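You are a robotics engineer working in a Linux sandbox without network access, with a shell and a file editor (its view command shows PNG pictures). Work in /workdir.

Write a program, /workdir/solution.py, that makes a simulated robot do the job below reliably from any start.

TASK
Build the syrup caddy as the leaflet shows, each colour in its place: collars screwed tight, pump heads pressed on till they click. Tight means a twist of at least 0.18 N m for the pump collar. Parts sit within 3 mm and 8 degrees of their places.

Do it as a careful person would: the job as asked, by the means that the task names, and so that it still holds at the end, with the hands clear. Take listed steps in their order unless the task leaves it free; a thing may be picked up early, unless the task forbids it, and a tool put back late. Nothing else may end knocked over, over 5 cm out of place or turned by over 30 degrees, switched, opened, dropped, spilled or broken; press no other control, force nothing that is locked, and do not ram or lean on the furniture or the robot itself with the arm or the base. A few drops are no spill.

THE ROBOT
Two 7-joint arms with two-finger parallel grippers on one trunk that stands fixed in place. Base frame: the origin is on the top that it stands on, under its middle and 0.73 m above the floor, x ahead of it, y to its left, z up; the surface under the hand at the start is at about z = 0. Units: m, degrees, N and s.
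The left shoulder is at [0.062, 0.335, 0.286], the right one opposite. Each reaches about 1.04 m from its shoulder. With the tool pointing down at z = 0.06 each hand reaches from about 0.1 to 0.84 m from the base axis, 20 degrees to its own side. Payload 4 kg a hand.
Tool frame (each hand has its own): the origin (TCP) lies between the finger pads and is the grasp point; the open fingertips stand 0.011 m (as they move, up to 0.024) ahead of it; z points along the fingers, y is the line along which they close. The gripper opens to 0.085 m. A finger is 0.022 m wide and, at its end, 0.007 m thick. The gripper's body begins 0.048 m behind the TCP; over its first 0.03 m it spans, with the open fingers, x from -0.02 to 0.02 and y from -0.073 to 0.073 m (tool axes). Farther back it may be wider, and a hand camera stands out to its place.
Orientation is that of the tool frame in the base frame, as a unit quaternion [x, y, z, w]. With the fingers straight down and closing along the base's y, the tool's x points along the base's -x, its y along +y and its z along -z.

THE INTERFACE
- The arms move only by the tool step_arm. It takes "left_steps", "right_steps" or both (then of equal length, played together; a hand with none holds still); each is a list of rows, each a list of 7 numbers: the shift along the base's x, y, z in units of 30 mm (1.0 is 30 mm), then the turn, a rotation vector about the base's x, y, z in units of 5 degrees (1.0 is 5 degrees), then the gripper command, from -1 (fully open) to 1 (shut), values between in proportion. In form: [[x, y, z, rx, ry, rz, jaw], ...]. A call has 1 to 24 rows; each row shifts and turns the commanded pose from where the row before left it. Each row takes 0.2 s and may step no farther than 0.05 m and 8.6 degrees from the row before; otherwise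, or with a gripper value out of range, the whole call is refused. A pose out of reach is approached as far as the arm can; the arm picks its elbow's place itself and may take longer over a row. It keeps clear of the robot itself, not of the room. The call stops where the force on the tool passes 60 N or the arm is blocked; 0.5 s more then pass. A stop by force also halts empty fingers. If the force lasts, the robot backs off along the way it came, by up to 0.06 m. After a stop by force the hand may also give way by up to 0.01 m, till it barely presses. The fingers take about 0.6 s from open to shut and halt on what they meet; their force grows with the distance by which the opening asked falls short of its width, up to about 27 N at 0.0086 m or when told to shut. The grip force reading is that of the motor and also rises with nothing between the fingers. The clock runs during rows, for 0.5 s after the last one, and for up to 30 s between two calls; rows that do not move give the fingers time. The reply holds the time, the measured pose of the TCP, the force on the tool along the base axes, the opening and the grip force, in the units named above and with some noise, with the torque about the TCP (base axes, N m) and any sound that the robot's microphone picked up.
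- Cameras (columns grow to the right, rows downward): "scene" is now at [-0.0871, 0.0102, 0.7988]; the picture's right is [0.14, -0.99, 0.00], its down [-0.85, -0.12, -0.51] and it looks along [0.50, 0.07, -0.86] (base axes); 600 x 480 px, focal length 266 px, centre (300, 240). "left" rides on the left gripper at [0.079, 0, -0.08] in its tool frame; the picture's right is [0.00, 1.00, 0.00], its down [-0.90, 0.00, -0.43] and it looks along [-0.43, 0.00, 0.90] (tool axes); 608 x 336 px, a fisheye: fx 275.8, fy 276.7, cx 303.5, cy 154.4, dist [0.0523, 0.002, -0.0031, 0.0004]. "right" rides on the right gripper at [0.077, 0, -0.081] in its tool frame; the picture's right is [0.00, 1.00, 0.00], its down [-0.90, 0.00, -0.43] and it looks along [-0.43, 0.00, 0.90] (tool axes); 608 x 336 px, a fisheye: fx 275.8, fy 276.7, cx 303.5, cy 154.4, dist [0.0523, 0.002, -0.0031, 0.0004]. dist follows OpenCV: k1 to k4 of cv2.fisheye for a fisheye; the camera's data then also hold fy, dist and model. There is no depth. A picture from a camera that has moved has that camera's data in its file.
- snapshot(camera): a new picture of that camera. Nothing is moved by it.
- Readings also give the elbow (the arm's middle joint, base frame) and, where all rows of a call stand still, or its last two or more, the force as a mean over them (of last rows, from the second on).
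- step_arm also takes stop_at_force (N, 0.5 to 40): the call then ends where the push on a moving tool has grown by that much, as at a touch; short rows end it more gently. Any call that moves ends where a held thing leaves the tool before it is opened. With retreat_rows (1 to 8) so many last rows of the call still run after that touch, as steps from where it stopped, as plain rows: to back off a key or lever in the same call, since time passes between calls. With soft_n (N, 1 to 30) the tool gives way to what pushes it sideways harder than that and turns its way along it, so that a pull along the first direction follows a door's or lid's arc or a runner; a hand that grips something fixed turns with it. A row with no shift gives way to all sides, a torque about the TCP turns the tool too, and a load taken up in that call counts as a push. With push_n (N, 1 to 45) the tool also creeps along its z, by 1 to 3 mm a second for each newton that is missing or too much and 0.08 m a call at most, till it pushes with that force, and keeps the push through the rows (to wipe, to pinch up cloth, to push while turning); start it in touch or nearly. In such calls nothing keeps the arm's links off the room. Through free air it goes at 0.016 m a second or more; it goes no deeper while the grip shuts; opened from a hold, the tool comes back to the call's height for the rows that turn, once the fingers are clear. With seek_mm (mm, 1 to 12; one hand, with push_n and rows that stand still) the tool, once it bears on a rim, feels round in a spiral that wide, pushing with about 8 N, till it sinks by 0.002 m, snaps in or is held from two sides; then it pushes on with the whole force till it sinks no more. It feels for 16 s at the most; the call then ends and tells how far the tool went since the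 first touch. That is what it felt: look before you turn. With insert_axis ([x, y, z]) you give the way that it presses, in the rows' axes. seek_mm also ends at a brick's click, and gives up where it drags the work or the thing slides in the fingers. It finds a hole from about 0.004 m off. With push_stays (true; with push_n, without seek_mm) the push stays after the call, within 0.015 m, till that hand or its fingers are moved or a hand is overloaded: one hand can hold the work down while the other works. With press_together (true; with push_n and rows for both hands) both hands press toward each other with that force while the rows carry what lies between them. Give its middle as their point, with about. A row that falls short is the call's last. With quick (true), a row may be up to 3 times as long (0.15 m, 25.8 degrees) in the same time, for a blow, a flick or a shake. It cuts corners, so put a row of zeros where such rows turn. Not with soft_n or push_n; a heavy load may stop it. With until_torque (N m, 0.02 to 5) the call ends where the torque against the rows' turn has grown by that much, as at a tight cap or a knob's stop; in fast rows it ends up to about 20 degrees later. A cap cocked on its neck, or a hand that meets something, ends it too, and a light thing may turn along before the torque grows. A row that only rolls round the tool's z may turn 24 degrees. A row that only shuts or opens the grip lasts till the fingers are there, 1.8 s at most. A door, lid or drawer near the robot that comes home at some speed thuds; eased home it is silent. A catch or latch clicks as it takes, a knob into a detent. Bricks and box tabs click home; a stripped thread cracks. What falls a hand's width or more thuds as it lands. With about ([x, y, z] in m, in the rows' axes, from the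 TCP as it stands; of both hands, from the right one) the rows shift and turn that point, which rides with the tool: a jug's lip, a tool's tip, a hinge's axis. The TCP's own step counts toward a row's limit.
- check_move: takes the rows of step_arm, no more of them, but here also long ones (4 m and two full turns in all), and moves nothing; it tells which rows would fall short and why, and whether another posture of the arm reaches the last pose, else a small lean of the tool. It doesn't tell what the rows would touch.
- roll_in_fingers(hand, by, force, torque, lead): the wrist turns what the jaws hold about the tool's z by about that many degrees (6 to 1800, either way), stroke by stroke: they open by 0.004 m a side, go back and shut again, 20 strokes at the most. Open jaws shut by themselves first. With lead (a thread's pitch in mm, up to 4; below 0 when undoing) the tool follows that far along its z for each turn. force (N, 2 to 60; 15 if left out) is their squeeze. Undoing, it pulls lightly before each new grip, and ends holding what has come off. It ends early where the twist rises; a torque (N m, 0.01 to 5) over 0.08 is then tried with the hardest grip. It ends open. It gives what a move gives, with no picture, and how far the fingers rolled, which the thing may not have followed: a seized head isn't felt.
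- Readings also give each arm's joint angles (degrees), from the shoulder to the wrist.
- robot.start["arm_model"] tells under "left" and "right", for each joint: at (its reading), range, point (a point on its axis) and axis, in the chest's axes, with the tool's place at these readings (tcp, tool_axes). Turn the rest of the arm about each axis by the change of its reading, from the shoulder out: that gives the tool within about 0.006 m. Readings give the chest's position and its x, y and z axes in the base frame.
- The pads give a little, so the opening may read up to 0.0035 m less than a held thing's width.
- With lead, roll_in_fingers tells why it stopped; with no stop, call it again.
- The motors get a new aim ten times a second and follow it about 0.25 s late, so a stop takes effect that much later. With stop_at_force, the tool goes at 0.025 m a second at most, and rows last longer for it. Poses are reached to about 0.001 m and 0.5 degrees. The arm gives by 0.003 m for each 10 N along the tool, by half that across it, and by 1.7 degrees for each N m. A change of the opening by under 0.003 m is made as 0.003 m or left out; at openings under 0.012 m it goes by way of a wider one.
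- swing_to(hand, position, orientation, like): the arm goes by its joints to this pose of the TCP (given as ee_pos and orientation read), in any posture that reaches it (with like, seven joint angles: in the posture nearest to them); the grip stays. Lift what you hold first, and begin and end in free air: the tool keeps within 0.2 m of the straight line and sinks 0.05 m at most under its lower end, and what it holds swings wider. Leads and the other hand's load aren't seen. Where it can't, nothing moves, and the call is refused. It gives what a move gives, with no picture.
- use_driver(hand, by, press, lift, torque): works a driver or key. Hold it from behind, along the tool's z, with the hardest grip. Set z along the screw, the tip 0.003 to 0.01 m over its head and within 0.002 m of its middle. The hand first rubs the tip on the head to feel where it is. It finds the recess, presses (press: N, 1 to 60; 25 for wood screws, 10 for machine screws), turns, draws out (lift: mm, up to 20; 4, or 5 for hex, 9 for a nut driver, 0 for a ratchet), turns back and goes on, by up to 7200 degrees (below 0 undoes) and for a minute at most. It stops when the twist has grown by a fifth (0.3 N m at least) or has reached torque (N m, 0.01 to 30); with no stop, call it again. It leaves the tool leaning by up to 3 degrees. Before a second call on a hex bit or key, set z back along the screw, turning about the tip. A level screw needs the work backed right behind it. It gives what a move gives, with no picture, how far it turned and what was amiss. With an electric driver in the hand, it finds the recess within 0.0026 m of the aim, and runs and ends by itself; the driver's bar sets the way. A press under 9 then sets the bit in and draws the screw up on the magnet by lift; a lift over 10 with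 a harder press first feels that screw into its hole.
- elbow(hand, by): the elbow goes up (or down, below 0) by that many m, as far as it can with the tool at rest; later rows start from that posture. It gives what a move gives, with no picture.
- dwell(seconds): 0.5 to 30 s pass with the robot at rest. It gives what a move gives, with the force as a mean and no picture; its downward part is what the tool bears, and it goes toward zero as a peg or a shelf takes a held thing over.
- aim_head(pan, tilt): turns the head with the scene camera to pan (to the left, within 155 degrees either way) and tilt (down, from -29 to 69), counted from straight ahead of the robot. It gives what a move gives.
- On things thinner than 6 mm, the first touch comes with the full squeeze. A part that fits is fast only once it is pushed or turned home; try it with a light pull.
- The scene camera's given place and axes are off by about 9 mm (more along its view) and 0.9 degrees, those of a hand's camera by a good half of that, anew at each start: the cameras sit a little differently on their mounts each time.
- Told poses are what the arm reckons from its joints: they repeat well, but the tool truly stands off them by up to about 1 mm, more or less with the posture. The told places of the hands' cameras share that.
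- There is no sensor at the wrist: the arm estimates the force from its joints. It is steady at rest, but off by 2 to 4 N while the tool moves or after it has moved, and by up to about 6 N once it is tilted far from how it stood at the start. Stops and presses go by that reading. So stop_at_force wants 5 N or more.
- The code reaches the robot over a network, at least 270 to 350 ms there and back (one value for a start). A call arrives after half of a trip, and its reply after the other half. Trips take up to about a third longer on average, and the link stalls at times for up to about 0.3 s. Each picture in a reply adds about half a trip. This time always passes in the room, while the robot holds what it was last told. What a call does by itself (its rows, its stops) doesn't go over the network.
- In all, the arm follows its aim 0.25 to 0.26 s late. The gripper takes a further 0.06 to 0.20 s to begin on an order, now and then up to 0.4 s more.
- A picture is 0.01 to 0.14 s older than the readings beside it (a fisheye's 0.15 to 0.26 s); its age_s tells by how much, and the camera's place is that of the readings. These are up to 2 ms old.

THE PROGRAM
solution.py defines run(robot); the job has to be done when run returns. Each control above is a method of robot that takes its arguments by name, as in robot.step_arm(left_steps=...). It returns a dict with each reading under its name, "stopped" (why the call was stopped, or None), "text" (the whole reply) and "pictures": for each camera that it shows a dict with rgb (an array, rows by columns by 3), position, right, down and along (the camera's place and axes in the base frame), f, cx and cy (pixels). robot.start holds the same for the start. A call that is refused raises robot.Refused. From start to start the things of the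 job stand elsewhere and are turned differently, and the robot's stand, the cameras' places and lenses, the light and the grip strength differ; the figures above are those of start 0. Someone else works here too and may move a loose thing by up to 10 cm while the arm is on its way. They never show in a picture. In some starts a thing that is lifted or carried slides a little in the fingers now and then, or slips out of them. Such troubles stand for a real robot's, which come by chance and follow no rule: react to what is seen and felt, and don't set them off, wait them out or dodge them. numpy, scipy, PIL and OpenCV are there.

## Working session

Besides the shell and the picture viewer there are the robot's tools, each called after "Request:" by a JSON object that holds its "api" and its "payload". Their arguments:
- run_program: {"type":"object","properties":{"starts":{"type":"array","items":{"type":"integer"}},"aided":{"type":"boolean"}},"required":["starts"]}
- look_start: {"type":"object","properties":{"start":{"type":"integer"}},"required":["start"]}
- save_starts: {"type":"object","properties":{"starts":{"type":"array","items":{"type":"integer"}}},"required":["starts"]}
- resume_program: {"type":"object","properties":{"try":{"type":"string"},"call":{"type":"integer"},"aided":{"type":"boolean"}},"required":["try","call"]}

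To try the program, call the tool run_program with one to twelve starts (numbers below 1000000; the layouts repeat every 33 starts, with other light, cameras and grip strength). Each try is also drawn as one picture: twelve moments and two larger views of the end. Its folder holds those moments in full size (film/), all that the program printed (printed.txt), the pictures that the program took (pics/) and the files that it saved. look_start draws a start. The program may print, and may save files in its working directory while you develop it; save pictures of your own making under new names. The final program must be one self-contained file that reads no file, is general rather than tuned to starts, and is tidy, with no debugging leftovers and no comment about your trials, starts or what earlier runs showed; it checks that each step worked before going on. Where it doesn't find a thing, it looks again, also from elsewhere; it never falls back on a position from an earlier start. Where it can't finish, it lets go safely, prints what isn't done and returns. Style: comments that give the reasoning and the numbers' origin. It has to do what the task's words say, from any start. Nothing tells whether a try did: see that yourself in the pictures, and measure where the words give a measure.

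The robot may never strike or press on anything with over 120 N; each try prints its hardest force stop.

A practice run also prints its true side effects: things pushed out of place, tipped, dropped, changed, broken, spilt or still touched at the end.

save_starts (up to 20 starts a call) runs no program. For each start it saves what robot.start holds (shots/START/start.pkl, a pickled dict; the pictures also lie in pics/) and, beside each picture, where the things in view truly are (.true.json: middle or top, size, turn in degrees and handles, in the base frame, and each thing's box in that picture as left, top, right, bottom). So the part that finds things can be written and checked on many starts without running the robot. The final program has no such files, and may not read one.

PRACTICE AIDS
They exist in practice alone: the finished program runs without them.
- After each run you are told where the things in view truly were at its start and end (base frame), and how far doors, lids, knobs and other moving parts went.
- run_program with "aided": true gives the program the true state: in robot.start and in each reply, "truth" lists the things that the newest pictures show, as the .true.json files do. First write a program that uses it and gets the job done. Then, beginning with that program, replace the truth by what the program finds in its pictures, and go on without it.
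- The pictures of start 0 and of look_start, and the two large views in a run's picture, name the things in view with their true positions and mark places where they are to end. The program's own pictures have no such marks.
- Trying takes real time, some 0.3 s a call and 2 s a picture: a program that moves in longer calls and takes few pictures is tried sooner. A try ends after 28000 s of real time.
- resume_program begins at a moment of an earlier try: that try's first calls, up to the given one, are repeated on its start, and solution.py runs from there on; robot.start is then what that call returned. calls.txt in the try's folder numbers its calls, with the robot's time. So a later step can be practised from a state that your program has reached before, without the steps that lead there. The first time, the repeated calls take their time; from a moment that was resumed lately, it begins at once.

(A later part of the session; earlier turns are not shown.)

```bash
cd /workdir; cat src/p6*.py
```

```text
# ---------------------------------------------------------------------------------- choosing grasps

BACK = 0.05     # the hand comes in and leaves along its fingers over this distance
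GAP = 0.014     # it opens this much wider than the part

STEEPEST = {'bottle': 32, 'pump': 90, 'collar': 47, 'head': 20, 'plate': 61}  # most lean of the hand that builds it in

# Where the pads can hold each kind: height on its axis (mm), width there (mm), turns about the axis, leans away
# from the axis, how far the fingertips reach past that place (mm), and a cost for being less firm. Where a
# frame follows, its z stands in for the axis: a head that is hemmed in can be had by its spout or by its ends.
# A fallen plate is only 4 mm high, so the fingertips are planned to stop short of it and to feel their way on.
SQUARE, ROUND, ANY_LEAN = range(0, 360, 90), range(0, 360, 15), range(0, 181, 15)
GRIPS = {
    'bottle': [(74, 54, SQUARE, (0, 10, 20, 30, 45), 23, 0.0), (74, 54, SQUARE, (0, 10, 20, 30, 45), 10, 1.0),
               (56, 54, SQUARE, (40, 50, 60, 75, 90), 14, 0.2), (28, 50, SQUARE, (75, 90, 105, 120, 135, 180), 14, 0.4),
               (97, 27.5, ROUND, (0, 10, 20, 30), 5, 1.5), (101, 27.5, ROUND, (40, 50, 60), 5, 2.5)],
    'pump': [(114, 12, ROUND, (0, 15, 30), 10, 0.0), (116, 12, ROUND, (45, 60, 75), 5, 0.2),
             (82, 20, ROUND, (90, 110, 130), 6, 0.4)],
    'collar': [(12, 36, ROUND, (0, 15, 30), 8, 0.0),
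               (11, 36, ROUND, (0, 20, 35, 45, 60, 90, 120, 140, 160, 180), 2, 0.6)],
    'head': [(17, 28, ROUND, (0, 15, 30), 11, 0.0), (17, 28, ROUND, (0, 20, 35, 50, 70, 90, 110, 130), 4, 0.8),
             (6, 21.5, ROUND, (180, 160), 4, 0.3), (0, 21.5, ROUND, (90, 105, 120, 140), 6, 0.5),
             (0, 5.5, (0, 180), ANY_LEAN, 2, 2.0, shift(0.028, 0, 0.017) @ turn('x', 90)),
             (17, 7, (0, 180), ANY_LEAN, 3, 3.0, shift(0.028)),
             (0, 23, (0, 180), ANY_LEAN, 4, 2.0, shift(z=0.0115) @ turn('x', 90))],
    'plate': [(26, 46, (90, 270), (0, 20, 25, 30, 35, 42, 50, 60), 8, 0.0), (28, 4, (0, 180), (0, 30), 10, 0.5),
              (10, 46, (90, 270), (90,), -1, 1.2), (18, 46, (90, 270), (90,), -1, 1.0),
              (18, 46, (90, 270), (70, 110), -5, 2.0), (18, 46, (90, 270), (50, 130), -9, 2.5),
              (10, 46, (90, 270), (140, 160, 180), 8, 1.0),
              *[(0, 36, (90, 270), leans, bite, cost, shift(z=0.018) @ turn('y', 90))
                for leans, bite, cost in (((90,), -1, 1.5), ((70, 110), -5, 2.5), ((50, 130), -9, 3.0),
                                          ((0, 25, 155, 180), 0, 2.0))]],
}


@dataclass(eq=False)
class Grasp:
    pose: np.ndarray    # of the tool, in the part's frame
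    width: float
    cost: float = 0.0
    style: tuple = ()   # grasps of one style are alike but for the part's symmetry
    feel: float = 0.0   # how far the fingertips go on from there, unless they touch


def pinches(part):
    """More rows like those of GRIPS: wherever a line along one of the part's axes leaves it squarely at both ends."""
    points, normals = skin_of(part.kind)
    for frame in (turn('z', 90), shift(), turn('x', 90)):
        way, middles = frame[:3, 1], []
        for point in points - 2 * MM * unit(normals):
            line = point + np.outer(np.arange(-70, 70, 0.25) * MM, way)
            ends = line[part.distance(line) < 0.1 * MM][[0, -1]]
            middle, width = ends.mean(0), round(norm(ends[1] - ends[0]) / MM)
            square = part.distance(ends + np.outer((-3 * MM, 3 * MM), way)).min() > 2.8 * MM
            if square and width < 60 and all(norm(middle - other) > part.reach / 4 for other in middles):
                middles.append(middle)
                for bite, cost in ((6, 3), (2, 4)):
                    lever = norm(middle - part.middle) / 0.02       # far from its middle, the part may swing
                    yield 0, width, (0, 180), ANY_LEAN, bite, cost + lever, shift(*middle) @ frame


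@functools.cache
def grasps_of(kind, anyhow=False):
    """All grasps in which only the pads touch the part; with `anyhow`, also those that just serve to fish it out."""
    part, grasps = Thing(kind, pose=shift()), []
    rows = GRIPS[kind] + list(pinches(part) if anyhow else ())
    for row, (height, width, turns, leans, bite, cost, *frame) in enumerate(rows):
        shut, opened = hand_balls(width * MM), hand_balls(width * MM + GAP)
        fingertip = shut[:PAD_BALLS, 2].max() + 3 * MM
        for yaw, lean in itertools.product(turns, sorted({way * lean % 360 for lean in leans for way in (1, -1)})):
            pose = tool_pose(0, 0, height * MM, yaw, lean) @ shift(z=bite * MM - fingertip)
            pose = frame[0] @ pose if frame else pose
            gaps = [part.distance(carry(pose, balls[:, :3])) - balls[:, 3] for balls in (shut, opened)]
            if gaps[0][:PAD_BALLS].min() > -MM and gaps[0][PAD_BALLS:].min() > 0 and gaps[1].min() > 3 * MM:
                # A spout that points aside hides behind a finger, and from 45 degrees on the finger brushes it.
                aside = np.sin(np.radians(yaw)) ** 2 * (kind == 'head')
                awkward = 0.6 * aside + 1.5 * (aside > 0.4 and height > 13)
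                awkward += kind == 'pump' and 280 < lean < 320      # pointing away from the camera, it hides too
                style = row, lean, yaw % (360 // SYMMETRY[kind])
                grasps.append(Grasp(pose, width * MM, cost + awkward, style, (6 - bite) * MM * (bite < 0)))
    return grasps


def spins(pose, count):
    return np.array([pose @ turn('z', 360 * k / count) for k in range(count)])


def ball_gap(a, b):
    return (norm(a[:, None, :3] - b[None, :, :3]) - a[:, None, 3] - b[None, :, 3]).min()


class Planner:
    """Rates the ways to take a part and to get rid of it again. Costs are about 1 for each thing that is awkward."""

    def __init__(self, world, arms):
        self.world, self.arms = world, arms
        self.failed = []    # tool poses at which something went wrong
        self.bold = False   # whether to plan without a reserve, as nothing was found with it

    def rate(self, arm, part, tools, widths, measured=False):
        """The cost of coming to each tool pose with the part between the fingers; infinite where it can't be done.

        Plans keep 3 mm and 6 degrees in reserve, most of which may be used up once the part has been measured.
        """
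        least, least_room = (0.5 * MM, 2) if measured or self.bold or arm.held is part else (3 * MM, 6)
        joints, room = arm.chain.solve(tools)
        tilt = 180 - tilt_of(tools)
        costs = np.full(len(tools), np.inf)
        obstacles = [thing for thing in self.world.things if thing is not part] + arm.other.parked
        for width in set(widths):
            rows = np.flatnonzero((widths == width) & (room > least_room) & (tilt < 80))
            gaps = np.full(len(tools), 0.05)
            shut, opened = hand_balls(width), hand_balls(width + GAP)
            below = (part.corners[:, 2].max() if part.kind in ('bottle', 'pump') else 0.03)
            stops = [(0, 0, shut), (0, 0, opened), (0.4, 0, opened), (1, 0, opened), (1, 0.4, opened), (1, 1, opened),
                     (0, 0.15, shut), (0, 0.4, shut), (0, 1, shut)]
            for back, up, balls in stops:
                if not len(rows):
                    break
                poses = tools[rows] @ shift(z=-back * BACK)
                lift = (self.world.skyline(part) + (0.02 if back else below - 0.01) - poses[:, 2, 3]).clip(0)
                poses = moved(poses, np.outer(up * lift, UP))
                there, spare = arm.chain.solve(poses)
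                room[rows] = np.where(np.abs(there - joints[rows]).max(1) < 1.4, np.minimum(room[rows], spare), -90)
                everything = np.concatenate([carry_balls(poses, balls), arm.chain.balls(there)[1]], 1)
                gaps[rows] = np.minimum(gaps[rows], self.world.clearance(everything, obstacles))
                rows = rows[(gaps[rows] > least) & (room[rows] > least_room)]
            costs[rows] = ((tilt / 35) ** 2 + 1.5 * ramp(gaps, 9 * MM, 3 * MM) ** 2 + 0.3 * ramp(gaps, 0.03, 0.0)
                           + ramp(room, 25, 5) ** 2 + 0.1 * np.abs(joints - arm.joints).max(1))[rows]
        for pose in self.failed:
            costs += 1.5 * (norm(tools[:, :3, 3] - pose[:3, 3]) < 0.02) * (np.abs(tools - pose).max((1, 2)) < 0.4)
        return costs

    def picks(self, arm, part, pose, anyhow=False):
        """For each style, the best grasp of the part at that pose, with its cost."""
        grasps, best = grasps_of(part.kind, anyhow), {}
        costs = self.rate(arm, part, pose @ np.array([grasp.pose for grasp in grasps]),
                          np.array([grasp.width for grasp in grasps]))
        for cost, grasp in sorted(zip(costs, grasps), key=lambda rated: rated[0]):
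            if np.isfinite(cost):
                best.setdefault(grasp.style, (cost + grasp.cost, grasp))
        return list(best.values())

    def places(self, arm, part, grasps, poses):
        """For each grasp, the cost of the best of these poses for the part, and that pose."""
        tools = poses[None] @ np.array([grasp.pose for grasp in grasps]).reshape(-1, 1, 4, 4)
        widths = np.repeat([grasp.width for grasp in grasps], len(poses))
        costs = self.rate(arm, part, tools.reshape(-1, 4, 4), widths).reshape(len(grasps), len(poses))
        return [(row.min(), poses[row.argmin()]) for row in costs]

    def direct(self, arm, part, grasps):
        """For each grasp, the cost of building the part in with it and the pose that the part then takes."""
        goals = spins(self.world.caddy.pose @ part.seat, SYMMETRY[part.kind])
        steepest = STEEPEST[part.kind] + 5 * (arm.held is part)
        return [(cost if 180 - tilt_of(grasp.pose) <= steepest else np.inf, pose)
                for grasp, (cost, pose) in zip(grasps, self.places(arm, part, grasps, goals))]

    def onward(self, part, pose):
        """The least cost of taking the part from a pose straight to its place."""
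        costs = [np.inf]
        for arm in self.arms:
            picks = self.picks(arm, part, pose)
            if picks:
                ends = self.direct(arm, part, [grasp for _, grasp in picks])
                costs += [first + second for (first, _), (second, _) in zip(picks, ends)]
        return min(costs)

    def stages(self, part):
        """Where the part can wait upright for a new grasp: in an empty holder, or on a free spot in the middle."""
        if part.kind in HOLDERS:
            return [spins(foot, SYMMETRY[part.kind]) for foot in self.world.empty_holders(part)]
        return [spins(shift(*spot), 12) for spot in self.free_spots(part)]

    def space_at(self, part, spots):
        """How far spots on the top are from everything but the part (80 mm at most), and whether they are level."""
        floor = self.world.floor_at(spots[:, None] + Prism(0, 0, 100).corners)
        space = np.min([thing.distance(spots + 0.02 * UP) for thing in self.world.things if thing is not part], 0)
        return space.clip(None, 0.08), np.ptp(floor, axis=1) == 0

    def free_spots(self, part):
        """A few level spots on the top that are far from everything else."""
        spots = grid(np.arange(0.15, 0.5, 0.02), np.arange(-0.3, 0.31, 0.02), [0.0]).reshape(-1, 3)
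        space, level = self.space_at(part, spots)
        worth = np.where(level & (space > 0.05), 3 * space - norm(spots - (0.25, 0, 0)), -9)
        chosen = []
        while len(chosen) < 4 and worth.max() > -9:
            best = spots[worth.argmax()]
            chosen.append(best + self.world.floor_at(best) * UP)
            worth[norm(spots - best) < 0.07] = -9
        return chosen

    def to_be_rid(self, arm):
        """A tool pose for leaving the held part on a free spot in any way: the one from which it falls least."""
        part, load = arm.held, arm.load()
        turned = np.array([tool_pose(0, 0, 0, yaw, pitch) for yaw in range(0, 360, 30) for pitch in range(-60, 61, 15)])
        balls, corners = carry_balls(turned, load), carry(turned @ inverse(arm.grasp), part.corners)
        heights = 4 * MM - (balls[..., 2] - balls[..., 3]).min(1)
        falls = heights + corners[..., 2].mean(1)
        spots = self.free_spots(part)
        tools = np.concatenate([moved(turned, spot + np.outer(heights, UP)) for spot in spots] or [turned])
        costs = self.rate(arm, part, tools, np.full(len(tools), arm.width)) + np.resize(falls, len(tools)) / (5 * MM)
        if costs.min() == np.inf:
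            raise Trouble(f'there is no place to leave the {part}')
        return tools[costs.argmin()]

    def staged(self, arm, part, grasps, known):
        """For each grasp, the cost of getting the part to its place by way of a stage, and its pose on that stage."""
        best = [(np.inf, None)] * len(grasps)
        for number, poses in enumerate(self.stages(part)):
            ends = self.places(arm, part, grasps, poses)
            if min(cost for cost, _ in ends) < np.inf:
                if number not in known:
                    known[number] = self.onward(part, poses[0])
                best = [min(old, (cost + known[number] + 1.5 + 0.2 * number, pose), key=lambda end: end[0])
                        for old, (cost, pose) in zip(best, ends)]
        return best

    def cleared(self, arm, part, grasps):
        """For each grasp, the cost of laying the part in the open, where more grasps reach it, and its pose there."""
        poses = []
        for spot, (up, _) in itertools.product(self.free_spots(part)[:2], RESTS[part.kind]):
            rest = resting(up) @ shift(*-part.middle)
            rest = moved(rest, -carry(rest, part.corners)[:, 2].min() * UP)
            poses += [shift(*spot) @ turn('z', yaw) @ rest
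                      for yaw in range(0, 360, 30) if norm((spot - part.centre)[:2]) > 0.03]
        return [(cost + 15, pose) for cost, pose in self.places(arm, part, grasps, np.array(poses))] if poses else []

    def handed(self, arm, part, grasps):
        """For each grasp, the cost of passing the part to the other hand, and the grasp that it can take it with."""
        takes = [grasp for grasp in grasps_of(part.kind) if 180 - tilt_of(grasp.pose) <= STEEPEST[part.kind]]
        styles = {grasp.style: grasp for grasp in takes}
        ends = dict(zip(styles, (cost for cost, _ in self.direct(arm.other, part, list(styles.values())))))
        takes.sort(key=lambda take: take.cost + min(ends[take.style], 4))

        def sweep(grasp):
            """The fingers as they shut, and as they come in open."""
            shut, opened = (hand_balls(width)[:FINGER_BALLS] for width in (grasp.width, grasp.width + GAP))
            poses = np.array([grasp.pose @ shift(z=-back) for back in (0, 0.01, 0.025)])
            return carry_balls(grasp.pose[None], shut)[0], carry_balls(poses, opened).reshape(-1, 4)

        found = []
        for give in grasps:
            holding, leaving = sweep(give)
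            best = (np.inf, None)
            for take in takes:
                cost = 4 + take.cost + min(ends[take.style], 4)
                if cost >= best[0]:
                    break
                if angle_between(give.pose[:3, 2], take.pose[:3, 2]) > 85:
                    taking, coming = sweep(take)
                    gap = min(ball_gap(holding, np.r_[taking, coming]), ball_gap(taking, leaving))
                    if gap > MM:
                        best = min(best, (cost + ramp(gap, 4 * MM, MM), take), key=lambda end: end[0])
            found.append(best)
        return found

    def best(self, part, choices, afresh=False):
        """Of (arm, cost so far, grasp) choices, the cheapest (arm, grasp, way on, target); plain ways come first."""
        known, plans = {}, []
        ways = (('build', self.direct, 3.5), ('stage', functools.partial(self.staged, known=known), 10),
                ('pass', self.handed, 20), ('clear', self.cleared, 0))
        for way, ends_of, good_enough in ways[1:2] if afresh else ways:
            for arm in self.arms:
                own = sorted(((cost, grasp) for who, cost, grasp in choices if who is arm), key=lambda rated: rated[0])
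                own = own if way == 'build' else own[:16]
                if own:
                    ends = ends_of(arm, part, [grasp for _, grasp in own])
                    plans += [(first + second, arm, grasp, way, target)
                              for (first, grasp), (second, target) in zip(own, ends)]
            plan = min(plans, key=lambda plan: plan[0], default=(np.inf,))
            if plan[0] < good_enough:
                break
        if not np.isfinite(plan[0]):
            raise NoWay(f'no way was found to get the {part} to its place')
        return plan[1:]

    def to_pick(self, part):
        """The arm and the grasp to take the part with. The last resort is any grasp that gets it out of where it is."""
        try:
            choices = [(arm, *rated) for arm in self.arms for rated in self.picks(arm, part, part.pose)]
            return self.best(part, choices)[:2]
        except NoWay:
            choices = [(arm, *rated) for arm in self.arms if self.bold
                       for rated in self.picks(arm, part, part.pose, True)]
            if not choices:
                raise
            return min(choices, key=lambda choice: choice[1])[::2]

    def can_take(self, part, without=None):
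        """Whether a grasp with the usual reserve gets the part on its way, if need be with another thing gone."""
        world, things, bold = self.world, self.world.things, self.bold
        world.things, self.bold = [thing for thing in things if thing is not without], False
        try:
            return bool(self.to_pick(part))
        except NoWay:
            return False
        finally:
            world.things, self.bold = things, bold

    def in_the_way(self, part, loose):
        """The loose part to set aside first, if any: it lies over this one's place, or keeps the hands from it."""
        there, above = part.placed(self.world.caddy.pose @ part.seat), grid([0], [0], np.arange(0, 0.1, 5 * MM))[0, 0]
        hemmed_in = self.bold and not self.can_take(part)
        for other in sorted(loose, key=lambda other: other.distance(part.centre)):
            over = there.distance(carry(other.pose, skin_of(other.kind)[0])[:, None] - above).min() < MM
            beside = hemmed_in and norm(other.centre - part.centre) < 0.2       # the hand and its camera span that
            if (over or beside and self.can_take(part, other)) and self.can_take(other):
                return other
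        return None

    def is_stuck(self, part):
        """Whether this is a fallen plate that lacks room or level ground for a grasp, or that a grasp has missed."""
        slant = np.degrees(np.arccos(min(abs(part.pose[2, 1]), 1)))
        missed = any(norm(pose[:3, 3] - part.centre) < 0.035 for pose in self.failed)
        return part.kind == 'plate' and slant < 45 and (slant > 6 or missed or not self.can_take(part))

    def slides(self, plate):
        """Straight ways of up to 0.16 m that get a lying plate more into the open, the best first, in steps."""
        world, skin = self.world, carry(plate.pose, skin_of('plate')[0][:60])
        ways = np.array([np.outer(np.arange(17) * 0.01, turn('z', yaw)[:3, 0]) for yaw in range(0, 360, 10)])
        points = skin + ways[:, :, None]
        beside = np.min([thing.distance(points) for thing in world.things if thing is not plate], 0)
        above = points[..., 2] - world.floor_at(points)
        # It may brush what it touches now, but go no deeper into anything. Once it has left a board, it sinks.
        deep = np.sum(beside < -MM, -1) + np.sum(above < -3 * MM, -1)
        free = np.logical_and.accumulate(deep <= deep[:, :1], 1)
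        ways[..., 2] = -np.maximum.accumulate(np.minimum(beside, above).min(-1).clip(0), 1)
        spots = (plate.centre + ways).reshape(-1, 3) * (1, 1, 0)
        space, level = self.space_at(plate, spots)
        worth = 3 * space + 0.05 * level - 0.3 * norm(spots - (0.25, 0, 0)) - 3 * world.floor_at(spots, world.bumps)
        gains = np.where(free, worth.reshape(free.shape) - worth[0] - 0.1 * norm(ways), 0)
        return [ways[way, :step + 1] for way, step in zip(*np.unravel_index(np.argsort(-gains, None), gains.shape))
                if gains[way, step] > 0.015]

    def to_drag(self, plate):
        """An arm, its pose with the shut fingertips on a lying plate and a shift to drag it by, if there is a way."""
        turned = np.array([tool_pose(0, 0, 0, yaw, pitch) @ turn('x', roll)
                           for yaw in range(0, 360, 15) for pitch in range(-45, 46, 15) for roll in (-20, 0, 20)])
        pads = carry_balls(turned, hand_balls(0)[:PAD_BALLS])
        lows = pads[..., :3] - pads[..., 3:] * UP
        tips = np.mean(lows, 1, where=lows[..., 2:] < lows[..., 2:].min(1, keepdims=True) + MM)
        # Pressed off its middle, a plate may swivel or tip; so that comes second.
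        spots = carry(plate.pose, plate.middle + np.r_[[0 * UP], grid([-13, 13], [0], [-8, 8]).reshape(-1, 3)] * MM)
        tools = np.concatenate([moved(turned, spot + 2 * MM * UP - tips) for spot in spots])
        off_middle = np.arange(len(tools)) >= len(turned)

        def rated(arm, poses):
            return self.rate(arm, plate, poses, np.zeros(len(poses)))

        starts = [(arm, rated(arm, tools) + off_middle) for arm in self.arms]
        starts = [(arm, costs, np.argsort(costs)[:40]) for arm, costs in starts if costs.min() < np.inf]
        for way in self.slides(plate)[:120]:
            plans = [(costs[k] + more, arm, tools[k]) for arm, costs, best in starts
                     for k, more in zip(best, rated(arm, moved(tools[best], way[-1])))]
            for cost, arm, tool in sorted(plans, key=lambda plan: plan[0])[:6]:
                if cost < np.inf and rated(arm, moved(np.tile(tool, (len(way), 1, 1)), way)).max() < np.inf:
                    return arm, tool, way[-1] * (1, 1, 0)
        return None

    def to_go_on(self, arm, afresh=False):
        """The way on with the held part and its target; `afresh` asks for a stage, to get a new grasp."""
        return self.best(arm.held, [(arm, 0.0, Grasp(arm.grasp, arm.width))], afresh)[2:]

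    def meeting(self, giver, take):
        """A pose for the part in the air at which both arms are at ease and far from each other and from the room."""
        # With its hand level and drawn back, the left arm reaches 0.44 m to the side; the wall has to be well beyond.
        poses = np.tile(shift(*MIDDLE) @ shift(y=min(0, self.world.walls[1] - 0.52)), (3000, 1, 1))
        poses[:, :3, :3] = Rotation.random(len(poses), random_state=0).as_matrix()
        arms, ease, postures = (giver, giver.other), 0, []
        for arm, grasp in zip(arms, (giver.grasp, take.pose)):
            (near, room), (back, spare) = (arm.chain.solve(poses @ grasp @ shift(z=-by)) for by in (0, 1.5 * BACK))
            room, outward = np.minimum(room, spare), arm.side * (poses @ grasp)[:, 1, 2]
            ease = ease + np.where(room > 8, room.clip(None, 30) / 30 - outward, -99)
            postures.append(np.stack([near, back], 1))
        for k in np.argsort(-ease)[:40]:
            balls = [arm.chain.balls(joints[k])[1] for arm, joints in zip(arms, postures)]
            clear = self.world.clearance(np.concatenate(balls), self.world.things).min()
            if ease[k] > -50 and ball_gap(balls[0][0], balls[1][0]) > 0.05 and clear > 0.03:
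                return poses[k]
        raise Trouble('the hands have no place to meet')
```

```bash
cd /workdir; cat dev/drop2.py; cat runs/042_start0/printed.txt | cut -c1-200 | head -60
```

```text
# ---- plates only, each let fall once over the tubes (development only) ----
_start = int(os.getcwd().split('start')[-1]); _rng = np.random.default_rng(_start); _seen = set()
_lr = Job.learn_room
def learn_room(self):
    _lr(self); self.find_missing()
    for p in self.parts: p.built = p.kind != 'plate'
Job.learn_room = learn_room; Job.review = lambda s: None
_pick = Job.pick
def pick(self, part):
    arm = _pick(self, part)
    if part not in _seen:
        _seen.add(part); tubes = [t.pose[:3, 3] for t in self.world.things if t.kind == 'tube']
        spot = tubes[_rng.integers(3)] + np.r_[_rng.choice([-.04, .04]), _rng.uniform(0, .05), 0]
        arm.rise(); arm.travel(moved(arm.tool, (spot - part.centre) * (1, 1, 0))); log('DROP', part, P(part.pose))
        arm.call('step_arm', **{arm.name + '_steps': [[0, 0, 0, 0, 0, 0, -.3]] * 3}); arm.grip(0)
    return arm
Job.pick = pick
Trying again: the ginger plate slipped out of the fingers.
Trying again: no way was found to get the ginger plate to its place.
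Trying again: the lime plate slipped out of the fingers.
Trying again: the mango plate slipped out of the fingers.
Trying again: no way was found to get the ginger plate to its place.
Trying again: no way was found to get the ginger plate to its place.
Trying again: no way was found to get the ginger plate to its place.
Trying again: the fingers didn't close on the ginger plate as they should.
Trying again: the ginger plate slipped out of the fingers.
Trying again: no way was found to get the ginger plate to its place.
Trying again: no way was found to get the ginger plate to its place.
Trying again: no way was found to get the ginger plate to its place.
Stopped: the ginger plate couldn't be built in. Not done: plate (ginger)
```

```bash
cd /workdir; W=175 sh dev/L 042_start0 0 99999 'snapshot|sw |view|fit ' | sed -n 1,140p
```

```text
0 > survey (left ((0.42 0.06 0.24 -10 22) (0.4 0.1 0.27 0 0) (0.33 0.03 0.23 -15 -12) (0.42 0.29 0.3 10 0) (0.45 0 0.26 55 10) (0.33 0.22 0.29 95 0)) 0)
2 1 sw r [485.2 -434.3 370.3|t173.2 y-132.6] F [1.7, 0.6, 0.0] w 0.0853 
5 2 sw r [471.1 -387.3 469.5|t165.7 y-87.0] F [1.1, 1.1, -0.2] w 0.0853 
8 3 sw r [425.9 -345.1 569.3|t156.1 y-45.3] F [2.7, 0.2, -0.2] w 0.0853 
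11 4 sw r [349.6 -310.4 659.8|t144.9 y0.2] F [2.5, 0.8, -0.3] w 0.0853 
13 5 sw l [419.9 59.6 239.9|t158.2 y169.9] F [0.9, -1.0, -0.3] w 0.0853 
16 7 sw l [399.6 100.0 270.3|t179.7 y179.8] F [1.5, -1.4, -1.0] w 0.0853 
18 9 sw l [329.6 29.1 229.2|t168.0 y165.0] F [1.6, 1.8, -0.4] w 0.0853 
21 11 sw l [401.2 153.7 266.9|t174.0 y177.4] F [-0.1, -1.8, -0.5] w 0.0853 
23 12 sw l [419.8 290.3 299.6|t179.7 y-170.1] F [1.2, 1.1, -0.4] w 0.0853 
26 14 sw l [454.9 208.2 292.4|t177.1 y-155.2] F [1.1, 1.2, -1.1] w 0.0853 
28 15 sw l [466.8 109.1 278.9|t173.6 y-140.3] F [-0.4, -1.0, -0.3] w 0.0853 
31 16 sw l [449.9 -0.1 260.1|t169.9 y-125.1] F [0.1, 0.8, 1.0] w 0.0853 
33 18 sw l [409.0 125.6 289.0|t175.5 y-105.0] F [-1.3, -1.2, -1.1] w 0.0853 
35 19 sw l [330.1 220.0 290.2|t179.8 y-85.1] F [0.0, -1.5, -3.3] w 0.0853 
38 21 sw l [348.4 258.3 289.5|t179.8 y-47.5] F [1.0, -0.4, -0.6] w 0.0853 
41 22 sw l [360.2 300.2 289.4|t179.7 y-10.2] F [-0.3, -1.3, 1.6] w 0.0853 
44 24 sw l [351.8 187.7 280.5|t179.5 y-0.2] F [1.2, 1.3, -1.0] w 0.0853 
47 25 sw l [299.7 79.4 270.2|t179.7 y10.0] F [-0.1, -0.3, 0.3] w 0.0853 
52 27 sw l [420.1 200.1 269.6|t175.2 y115.0] F [-0.8, -0.5, -1.1] w 0.0853 
52 > survey (right ((0.42 0.06 0.24 -10 22) (0.4 0.1 0.27 0 0) (0.33 0.03 0.23 -15 -12) (0.42 0.29 0.3 10 0) (0.45 0 0.26 55 10) (0.33 0.22 0.29 95 0)) 0)
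60 29 sw l [445.3 217.6 369.7|t168.7 y84.5] F [1.0, -1.9, -2.7] w 0.0853 
63 30 sw l [442.1 243.8 473.2|t161.1 y56.6] F [-1.1, -0.9, -1.0] w 0.0853 
66 31 sw l [409.7 275.9 572.6|t152.8 y30.3] F [-0.5, -1.8, -0.4] w 0.0853 
68 32 sw l [349.6 310.5 660.5|t145.0 y0.1] F [-1.1, -1.3, -2.7] w 0.0853 
76 33 sw r [420.1 -60.2 239.5|t157.8 y-169.9] F [1.2, 0.3, 0.5] w 0.0853 
79 35 sw r [400.0 -99.8 269.9|t179.9 y-179.8] F [1.4, 1.5, 1.2] w 0.0853 
82 37 sw r [329.6 -29.6 229.8|t168.2 y-165.0] F [0.9, 0.3, 0.6] w 0.0853 
85 39 sw r [419.9 -290.5 300.1|t179.7 y169.9] F [1.6, 2.3, 1.1] w 0.0853 
91 41 sw r [450.0 -0.0 260.0|t169.8 y125.2] F [1.3, 0.1, 0.3] w 0.0853 
94 43 sw r [329.5 -220.2 290.2|t179.7 y85.1] F [1.7, 1.4, 0.4] w 0.0853 
99 45 sw r [359.9 -300.3 289.6|t179.9 y10.0] F [1.1, 1.0, 1.1] w 0.0853 
103 47 sw r [299.6 -79.7 269.9|t179.8 y-9.6] F [1.9, -0.2, 0.3] w 0.0853 
109 49 sw r [420.1 -200.4 269.4|t175.1 y-115.0] F [1.5, 0.9, 0.5] w 0.0853 
109 = recognise (metal caddy) -> 0.5524 [338.0 64.0 0.2|t0.1 y-98.6] ERR[ 1.   0.  -0.3] true t0 y-99.0
109 = recognise (lime bottle) -> 0.6098 [422.3 332.9 10.9|t0.3 y20.7] ERR[ 0.1 -0.3  1.9] true t0 y111.0
109 = recognise (mango bottle) -> 0.6354 [349.8 461.7 9.9|t0.0 y46.3] ERR[-0.2  0.7  0.9] true t0 y137.0
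109 = recognise (ginger bottle) -> 0.5834 [333.0 299.4 9.7|t0.2 y37.1] ERR[0.  0.3 0.7] true t0 y-53.0
109 = recognise (white pump) -> 0.7147 [342.5 -145.7 9.2|t0.1 y1.6] ERR[1.5 0.2 0.2] true t0 y-88.0
109 = recognise (white pump) -> 0.6807 [256.0 -149.0 9.0|t0.1 y1.8] ERR[ 1.2  0.  -0. ] true t0 y-88.0
109 = recognise (white pump) -> 0.667 [428.1 -142.9 9.3|t0.1 y0.5] ERR[1.  0.3 0.3] true t0 y-88.0
109 = recognise (lime head) -> 0.6944 [499.9 -369.7 0.6|t0.2 y171.8] ERR[ 1.1 -0.8  0.2] true t0 y-99.0
109 = recognise (mango head) -> 0.6714 [264.4 -355.4 0.5|t0.2 y-14.9] ERR[0.9 0.3 0. ] true t0 y76.0
109 = recognise (ginger head) -> 0.7054 [357.1 -202.5 8.8|t0.2 y-177.1] ERR[ 1.2 -0.1 -0.7] true t0 y-88.0
109 = recognise (lime plate) -> 0.7185 [347.4 -264.8 8.6|t0.0 y92.2] ERR[ 1.4  0.2 -0.4] true t0 y-88.0
109 = recognise (mango plate) -> 0.6788 [433.9 -261.5 8.4|t0.5 y92.6] ERR[ 1.7  0.5 -0.6] true t0 y-88.0
109 = recognise (ginger plate) -> 0.6277 [261.2 -267.8 8.3|t0.2 y91.6] ERR[ 1.2  0.2 -0.7] true t0 y-88.0
109 = recognise (black collar) -> 0.6522 [185.1 305.6 9.0|t0.1 y133.2] ERR[ 1.1 -0.4 -0.5] true t0 y113.0
109 = recognise (black collar) -> 0.6231 [454.1 -7.9 0.4|t0.2 y-0.5] ERR[ 0.1  0.1 -0.1] true t0 y-146.0
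109 = recognise (black collar) -> 0.6114 [452.9 126.2 -0.3|t0.1 y-0.0] ERR[-0.1 -0.8 -0.8] true t0 y-112.0
109 CK 0 call 50
109 > build_in (ginger plate)
109 = is_stuck (ginger plate) -> False 
109 = is_stuck (ginger plate) -> False 
109 = in_the_way (ginger plate ()) -> None 
109 = to_pick (ginger plate) -> (left G(0, 0, 90)) 
140 51 st l {1} [349.9 310.5 660.0|t145.0 y0.0] F [-1.2, -1.2, -2.2] w 0.0603 
148 52 sw r [350.1 -310.3 659.7|t145.1 y-0.1] F [2.6, 1.1, 0.3] w 0.0853 
151 53 sw l [458.1 68.2 415.5|t172.2 y20.2] F [0.6, 1.4, 0.9] w 0.0603 
154 54 sw l [260.4 -268.6 192.2|t180.0 y1.5] F [1.2, 2.4, 2.1] w 0.0603 
159 56 st l {16, sf: 12} [261.0 -266.3 97.3|t179.8 y1.9] F [-0.8, 1.0, -1.2] w 0.0603 
159 = confirm (ginger plate v19) -> True [260.7 -269.2 8.2|t0.1 y92.2] ERR[ 0.7 -1.2 -0.8] true t0 y-88.0
161 58 st l {1} [260.6 -269.5 98.9|t179.8 y1.9] F [-1.6, 1.0, -2.3] w 0.0603 
165 59 st l {13, sf: 9} [261.1 -268.9 47.7|t179.6 y2.3] F [-0.8, -1.4, -0.3] w 0.0603 
167 60 st l {1} [261.2 -269.1 48.1|t179.6 y2.3] F [-0.7, -1.0, -0.2] w 0.046 
169 61 st l {9} [261.4 -268.8 213.3|t179.6 y2.2] F [-0.1, -1.3, -1.9] w 0.046 
169 search ginger plate v20 [260.8 -268.6 173.4|t0.4 y92.2] -> [256.6 -269.6 173.1|t2.5 y90.9] share 0.68
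169 = measure_held (left) -> v20 [256.6 -269.6 173.1|t2.5 y90.9] ERR[-2.8 -1.1 -0.9] true t0 y-88.0 inhand [-4.7 0.9 40.2|t177.9 y-88.7]
174 63 sw l [472.8 -127.6 213.5|t179.7 y2.3] F [0.6, 0.0, 0.1] w 0.046 
174 DROP ginger plate [468.0 -128.5 173.3|t2.4 y91.0]
176 64 st l {3} [472.5 -127.9 213.3|t179.6 y2.2] F [0.6, -0.1, 0.0] w 0.0559  ('heard', 'thud')
178 65 st l {1} [472.5 -127.9 213.2|t179.6 y2.3] F [0.5, 0.0, 0.2] w 0.0 
178 66 st l {1} [472.5 -127.9 213.2|t179.6 y2.3] F [0.5, 0.0, 0.2] w 0.0 
178 ! build_in (ginger plate) the ginger plate slipped out of the fingers
178 PRINT Trying again: the ginger plate slipped out of the fingers.
178 CK 1 call 66
178 > build_in (ginger plate)
178 > find (ginger plate)
178 > look_at ([ 0.4683 -0.1292  0.0187])
182 67 sw l [349.4 310.0 660.4|t144.8 y-0.3] F [0.1, -1.5, -0.7] w 0.0 
185 68 sw r [456.5 -139.3 183.5|t179.7 y40.2] F [1.2, 1.3, 0.6] w 0.0853 
189 70 sw r [402.4 -73.5 187.4|t150.0 y140.0] F [2.6, 0.0, -0.6] w 0.0853 
194 72 sw r [458.0 -87.6 183.9|t175.5 y40.9] F [0.4, 0.5, 0.7] w 0.0853 
196 73 sw r [477.6 -149.1 174.3|t166.1 y-9.9] F [0.2, 1.7, -0.1] w 0.0853 
199 74 sw r [511.6 -204.0 187.5|t149.9 y-60.0] F [-0.4, 0.9, 0.4] w 0.0853 
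199 = recognise (ginger plate True [ 0.4683 -0.1292  0.0187]) -> 0.411 [471.4 -122.1 2.4|t90.0 y90.0] ERR[ 1.4 -0.1 -6.6] true t63 y-90.0
199 ! to_pick (ginger plate) no way was found to get the ginger plate to its place
199 = is_stuck (ginger plate) -> True 
199 = to_drag (ginger plate) -> None 
199 ! to_pick (ginger plate) no way was found to get the ginger plate to its place
199 = is_stuck (ginger plate) -> True 
199 = to_drag (ginger plate) -> None 
199 = in_the_way (ginger plate ()) -> None 
199 ! to_pick (ginger plate) no way was found to get the ginger plate to its place
199 ! build_in (ginger plate) no way was found to get the ginger plate to its place
199 PRINT Trying again: no way was found to get the ginger plate to its place.
199 CK 2 call 75
199 > build_in (lime plate)
199 > find (ginger plate)
199 > look_at ([ 0.4894 -0.1221  0.0024])
207 76 sw r [479.5 -148.6 197.2|t150.8 y-97.6] F [-0.1, -0.3, 0.9] w 0.0853 
209 77 sw r [410.8 -187.6 187.4|t149.8 y-139.7] F [2.3, 0.6, 1.1] w 0.0853 
213 79 sw r [438.3 -78.7 194.8|t154.3 y-71.7] F [0.2, -0.8, 0.8] w 0.0853 
215 80 sw r [447.1 -33.2 181.2|t164.6 y-13.0] F [0.8, 0.0, 1.4] w 0.0853 
218 81 sw r [474.9 -27.8 172.0|t166.6 y38.0] F [1.2, 0.6, 0.6] w 0.0853 
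221 82 sw r [507.1 -21.1 187.0|t150.0 y79.7] F [2.6, 0.4, 0.9] w 0.0853 
224 84 sw r [512.6 -50.1 186.9|t159.8 y115.9] F [2.7, 1.8, 1.5] w 0.0853 
227 85 sw r [492.2 -84.9 186.2|t167.3 y148.7] F [1.4, 1.0, 0.9] w 0.0853 
230 86 sw r [450.7 -122.2 185.8|t165.1 y179.9] F [2.0, 1.3, 0.3] w 0.0853 
230 = recognise (ginger plate True [ 0.4894 -0.1221  0.0024]) -> 0.6912 [473.0 -122.0 8.0|t76.2 y91.6] ERR[2.5 0.6 3.3] true t63 y-90.0
230 = is_stuck (lime plate) -> False 
230 = is_stuck (lime plate) -> False 
230 = to_pick (lime plate) -> (left G(0, 0, 90)) 
230 = in_the_way (lime plate (ginger plate)) -> None 
230 = to_pick (lime plate) -> (left G(0, 0, 90)) 
236 88 st l {1} [349.9 309.7 660.3|t144.8 y-0.3] F [0.1, -1.3, -0.6] w 0.0603 
244 89 sw r [349.7 -309.9 660.6|t145.1 y0.3] F [1.4, 0.8, -0.4] w 0.0853 
248 90 sw l [347.3 -264.9 191.8|t179.7 y2.3] F [0.9, 1.3, -0.7] w 0.0603 
254 92 st l {16, sf: 12} [347.6 -264.9 99.2|t179.7 y2.3] F [1.1, -0.4, 1.2] w 0.0603 
254 = confirm (lime plate v28) -> True [344.5 -265.9 8.8|t0.2 y92.0] ERR[-1.5 -0.9 -0.2] true t0 y-88.0
256 94 st l {1} [344.6 -266.2 99.2|t179.8 y1.8] F [3.0, 0.0, -0.4] w 0.0603 
259 95 st l {13, sf: 9} [344.2 -265.6 47.7|t179.8 y1.8] F [-0.5, -0.3, 1.1] w 0.0603 
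261 96 st l {1} [344.3 -265.7 48.1|t179.8 y1.8] F [-0.6, -0.4, 1.3] w 0.046 
264 97 st l {9} [344.3 -265.6 213.1|t179.7 y1.8] F [1.5, 1.6, -1.4] w 0.046 
264 search lime plate v29 [344.5 -265.5 173.8|t0.3 y91.8] -> [342.6 -266.5 172.9|t2.4 y92.6] share 0.60
264 = measure_held (left) -> v29 [344.3 -265.4 173.7|t0.6 y91.9] ERR[-1.6  0.6 -0.3] true t0 y-88.0 inhand [-0.2 -0.1 39.4|t179.2 y-90.1]
267 99 sw l [302.5 -144.7 213.3|t179.8 y1.8] F [1.3, -0.6, -2.0] w 0.046 
267 DROP lime plate [302.5 -144.6 173.9|t0.5 y91.9]
269 100 st l {3} [302.5 -144.9 213.0|t179.8 y1.8] F [1.1, -0.6, -2.0] w 0.0559  ('heard', 'thud')
272 101 st l {1} [302.5 -144.9 213.0|t179.8 y1.8] F [1.3, -0.6, -1.7] w 0.0 
272 102 st l {1} [302.5 -144.9 213.0|t179.8 y1.8] F [1.3, -0.6, -1.7] w 0.0 
272 ! build_in (lime plate) the lime plate slipped out of the fingers
272 PRINT Trying again: the lime plate slipped out of the fingers.
272 CK 3 call 102
272 > build_in (lime plate)
272 > find (lime plate)
272 > look_at ([ 0.3026 -0.1448  0.018 ])
276 103 sw l [350.1 310.3 660.2|t145.1 y0.3] F [-1.4, -0.4, -1.1] w 0.0 
279 104 sw r [307.9 -115.3 185.7|t165.0 y79.7] F [2.4, 2.0, 0.3] w 0.0853 
282 106 sw r [221.5 -115.4 187.7|t150.0 y160.4] F [3.0, 0.3, 0.3] w 0.0853 
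```

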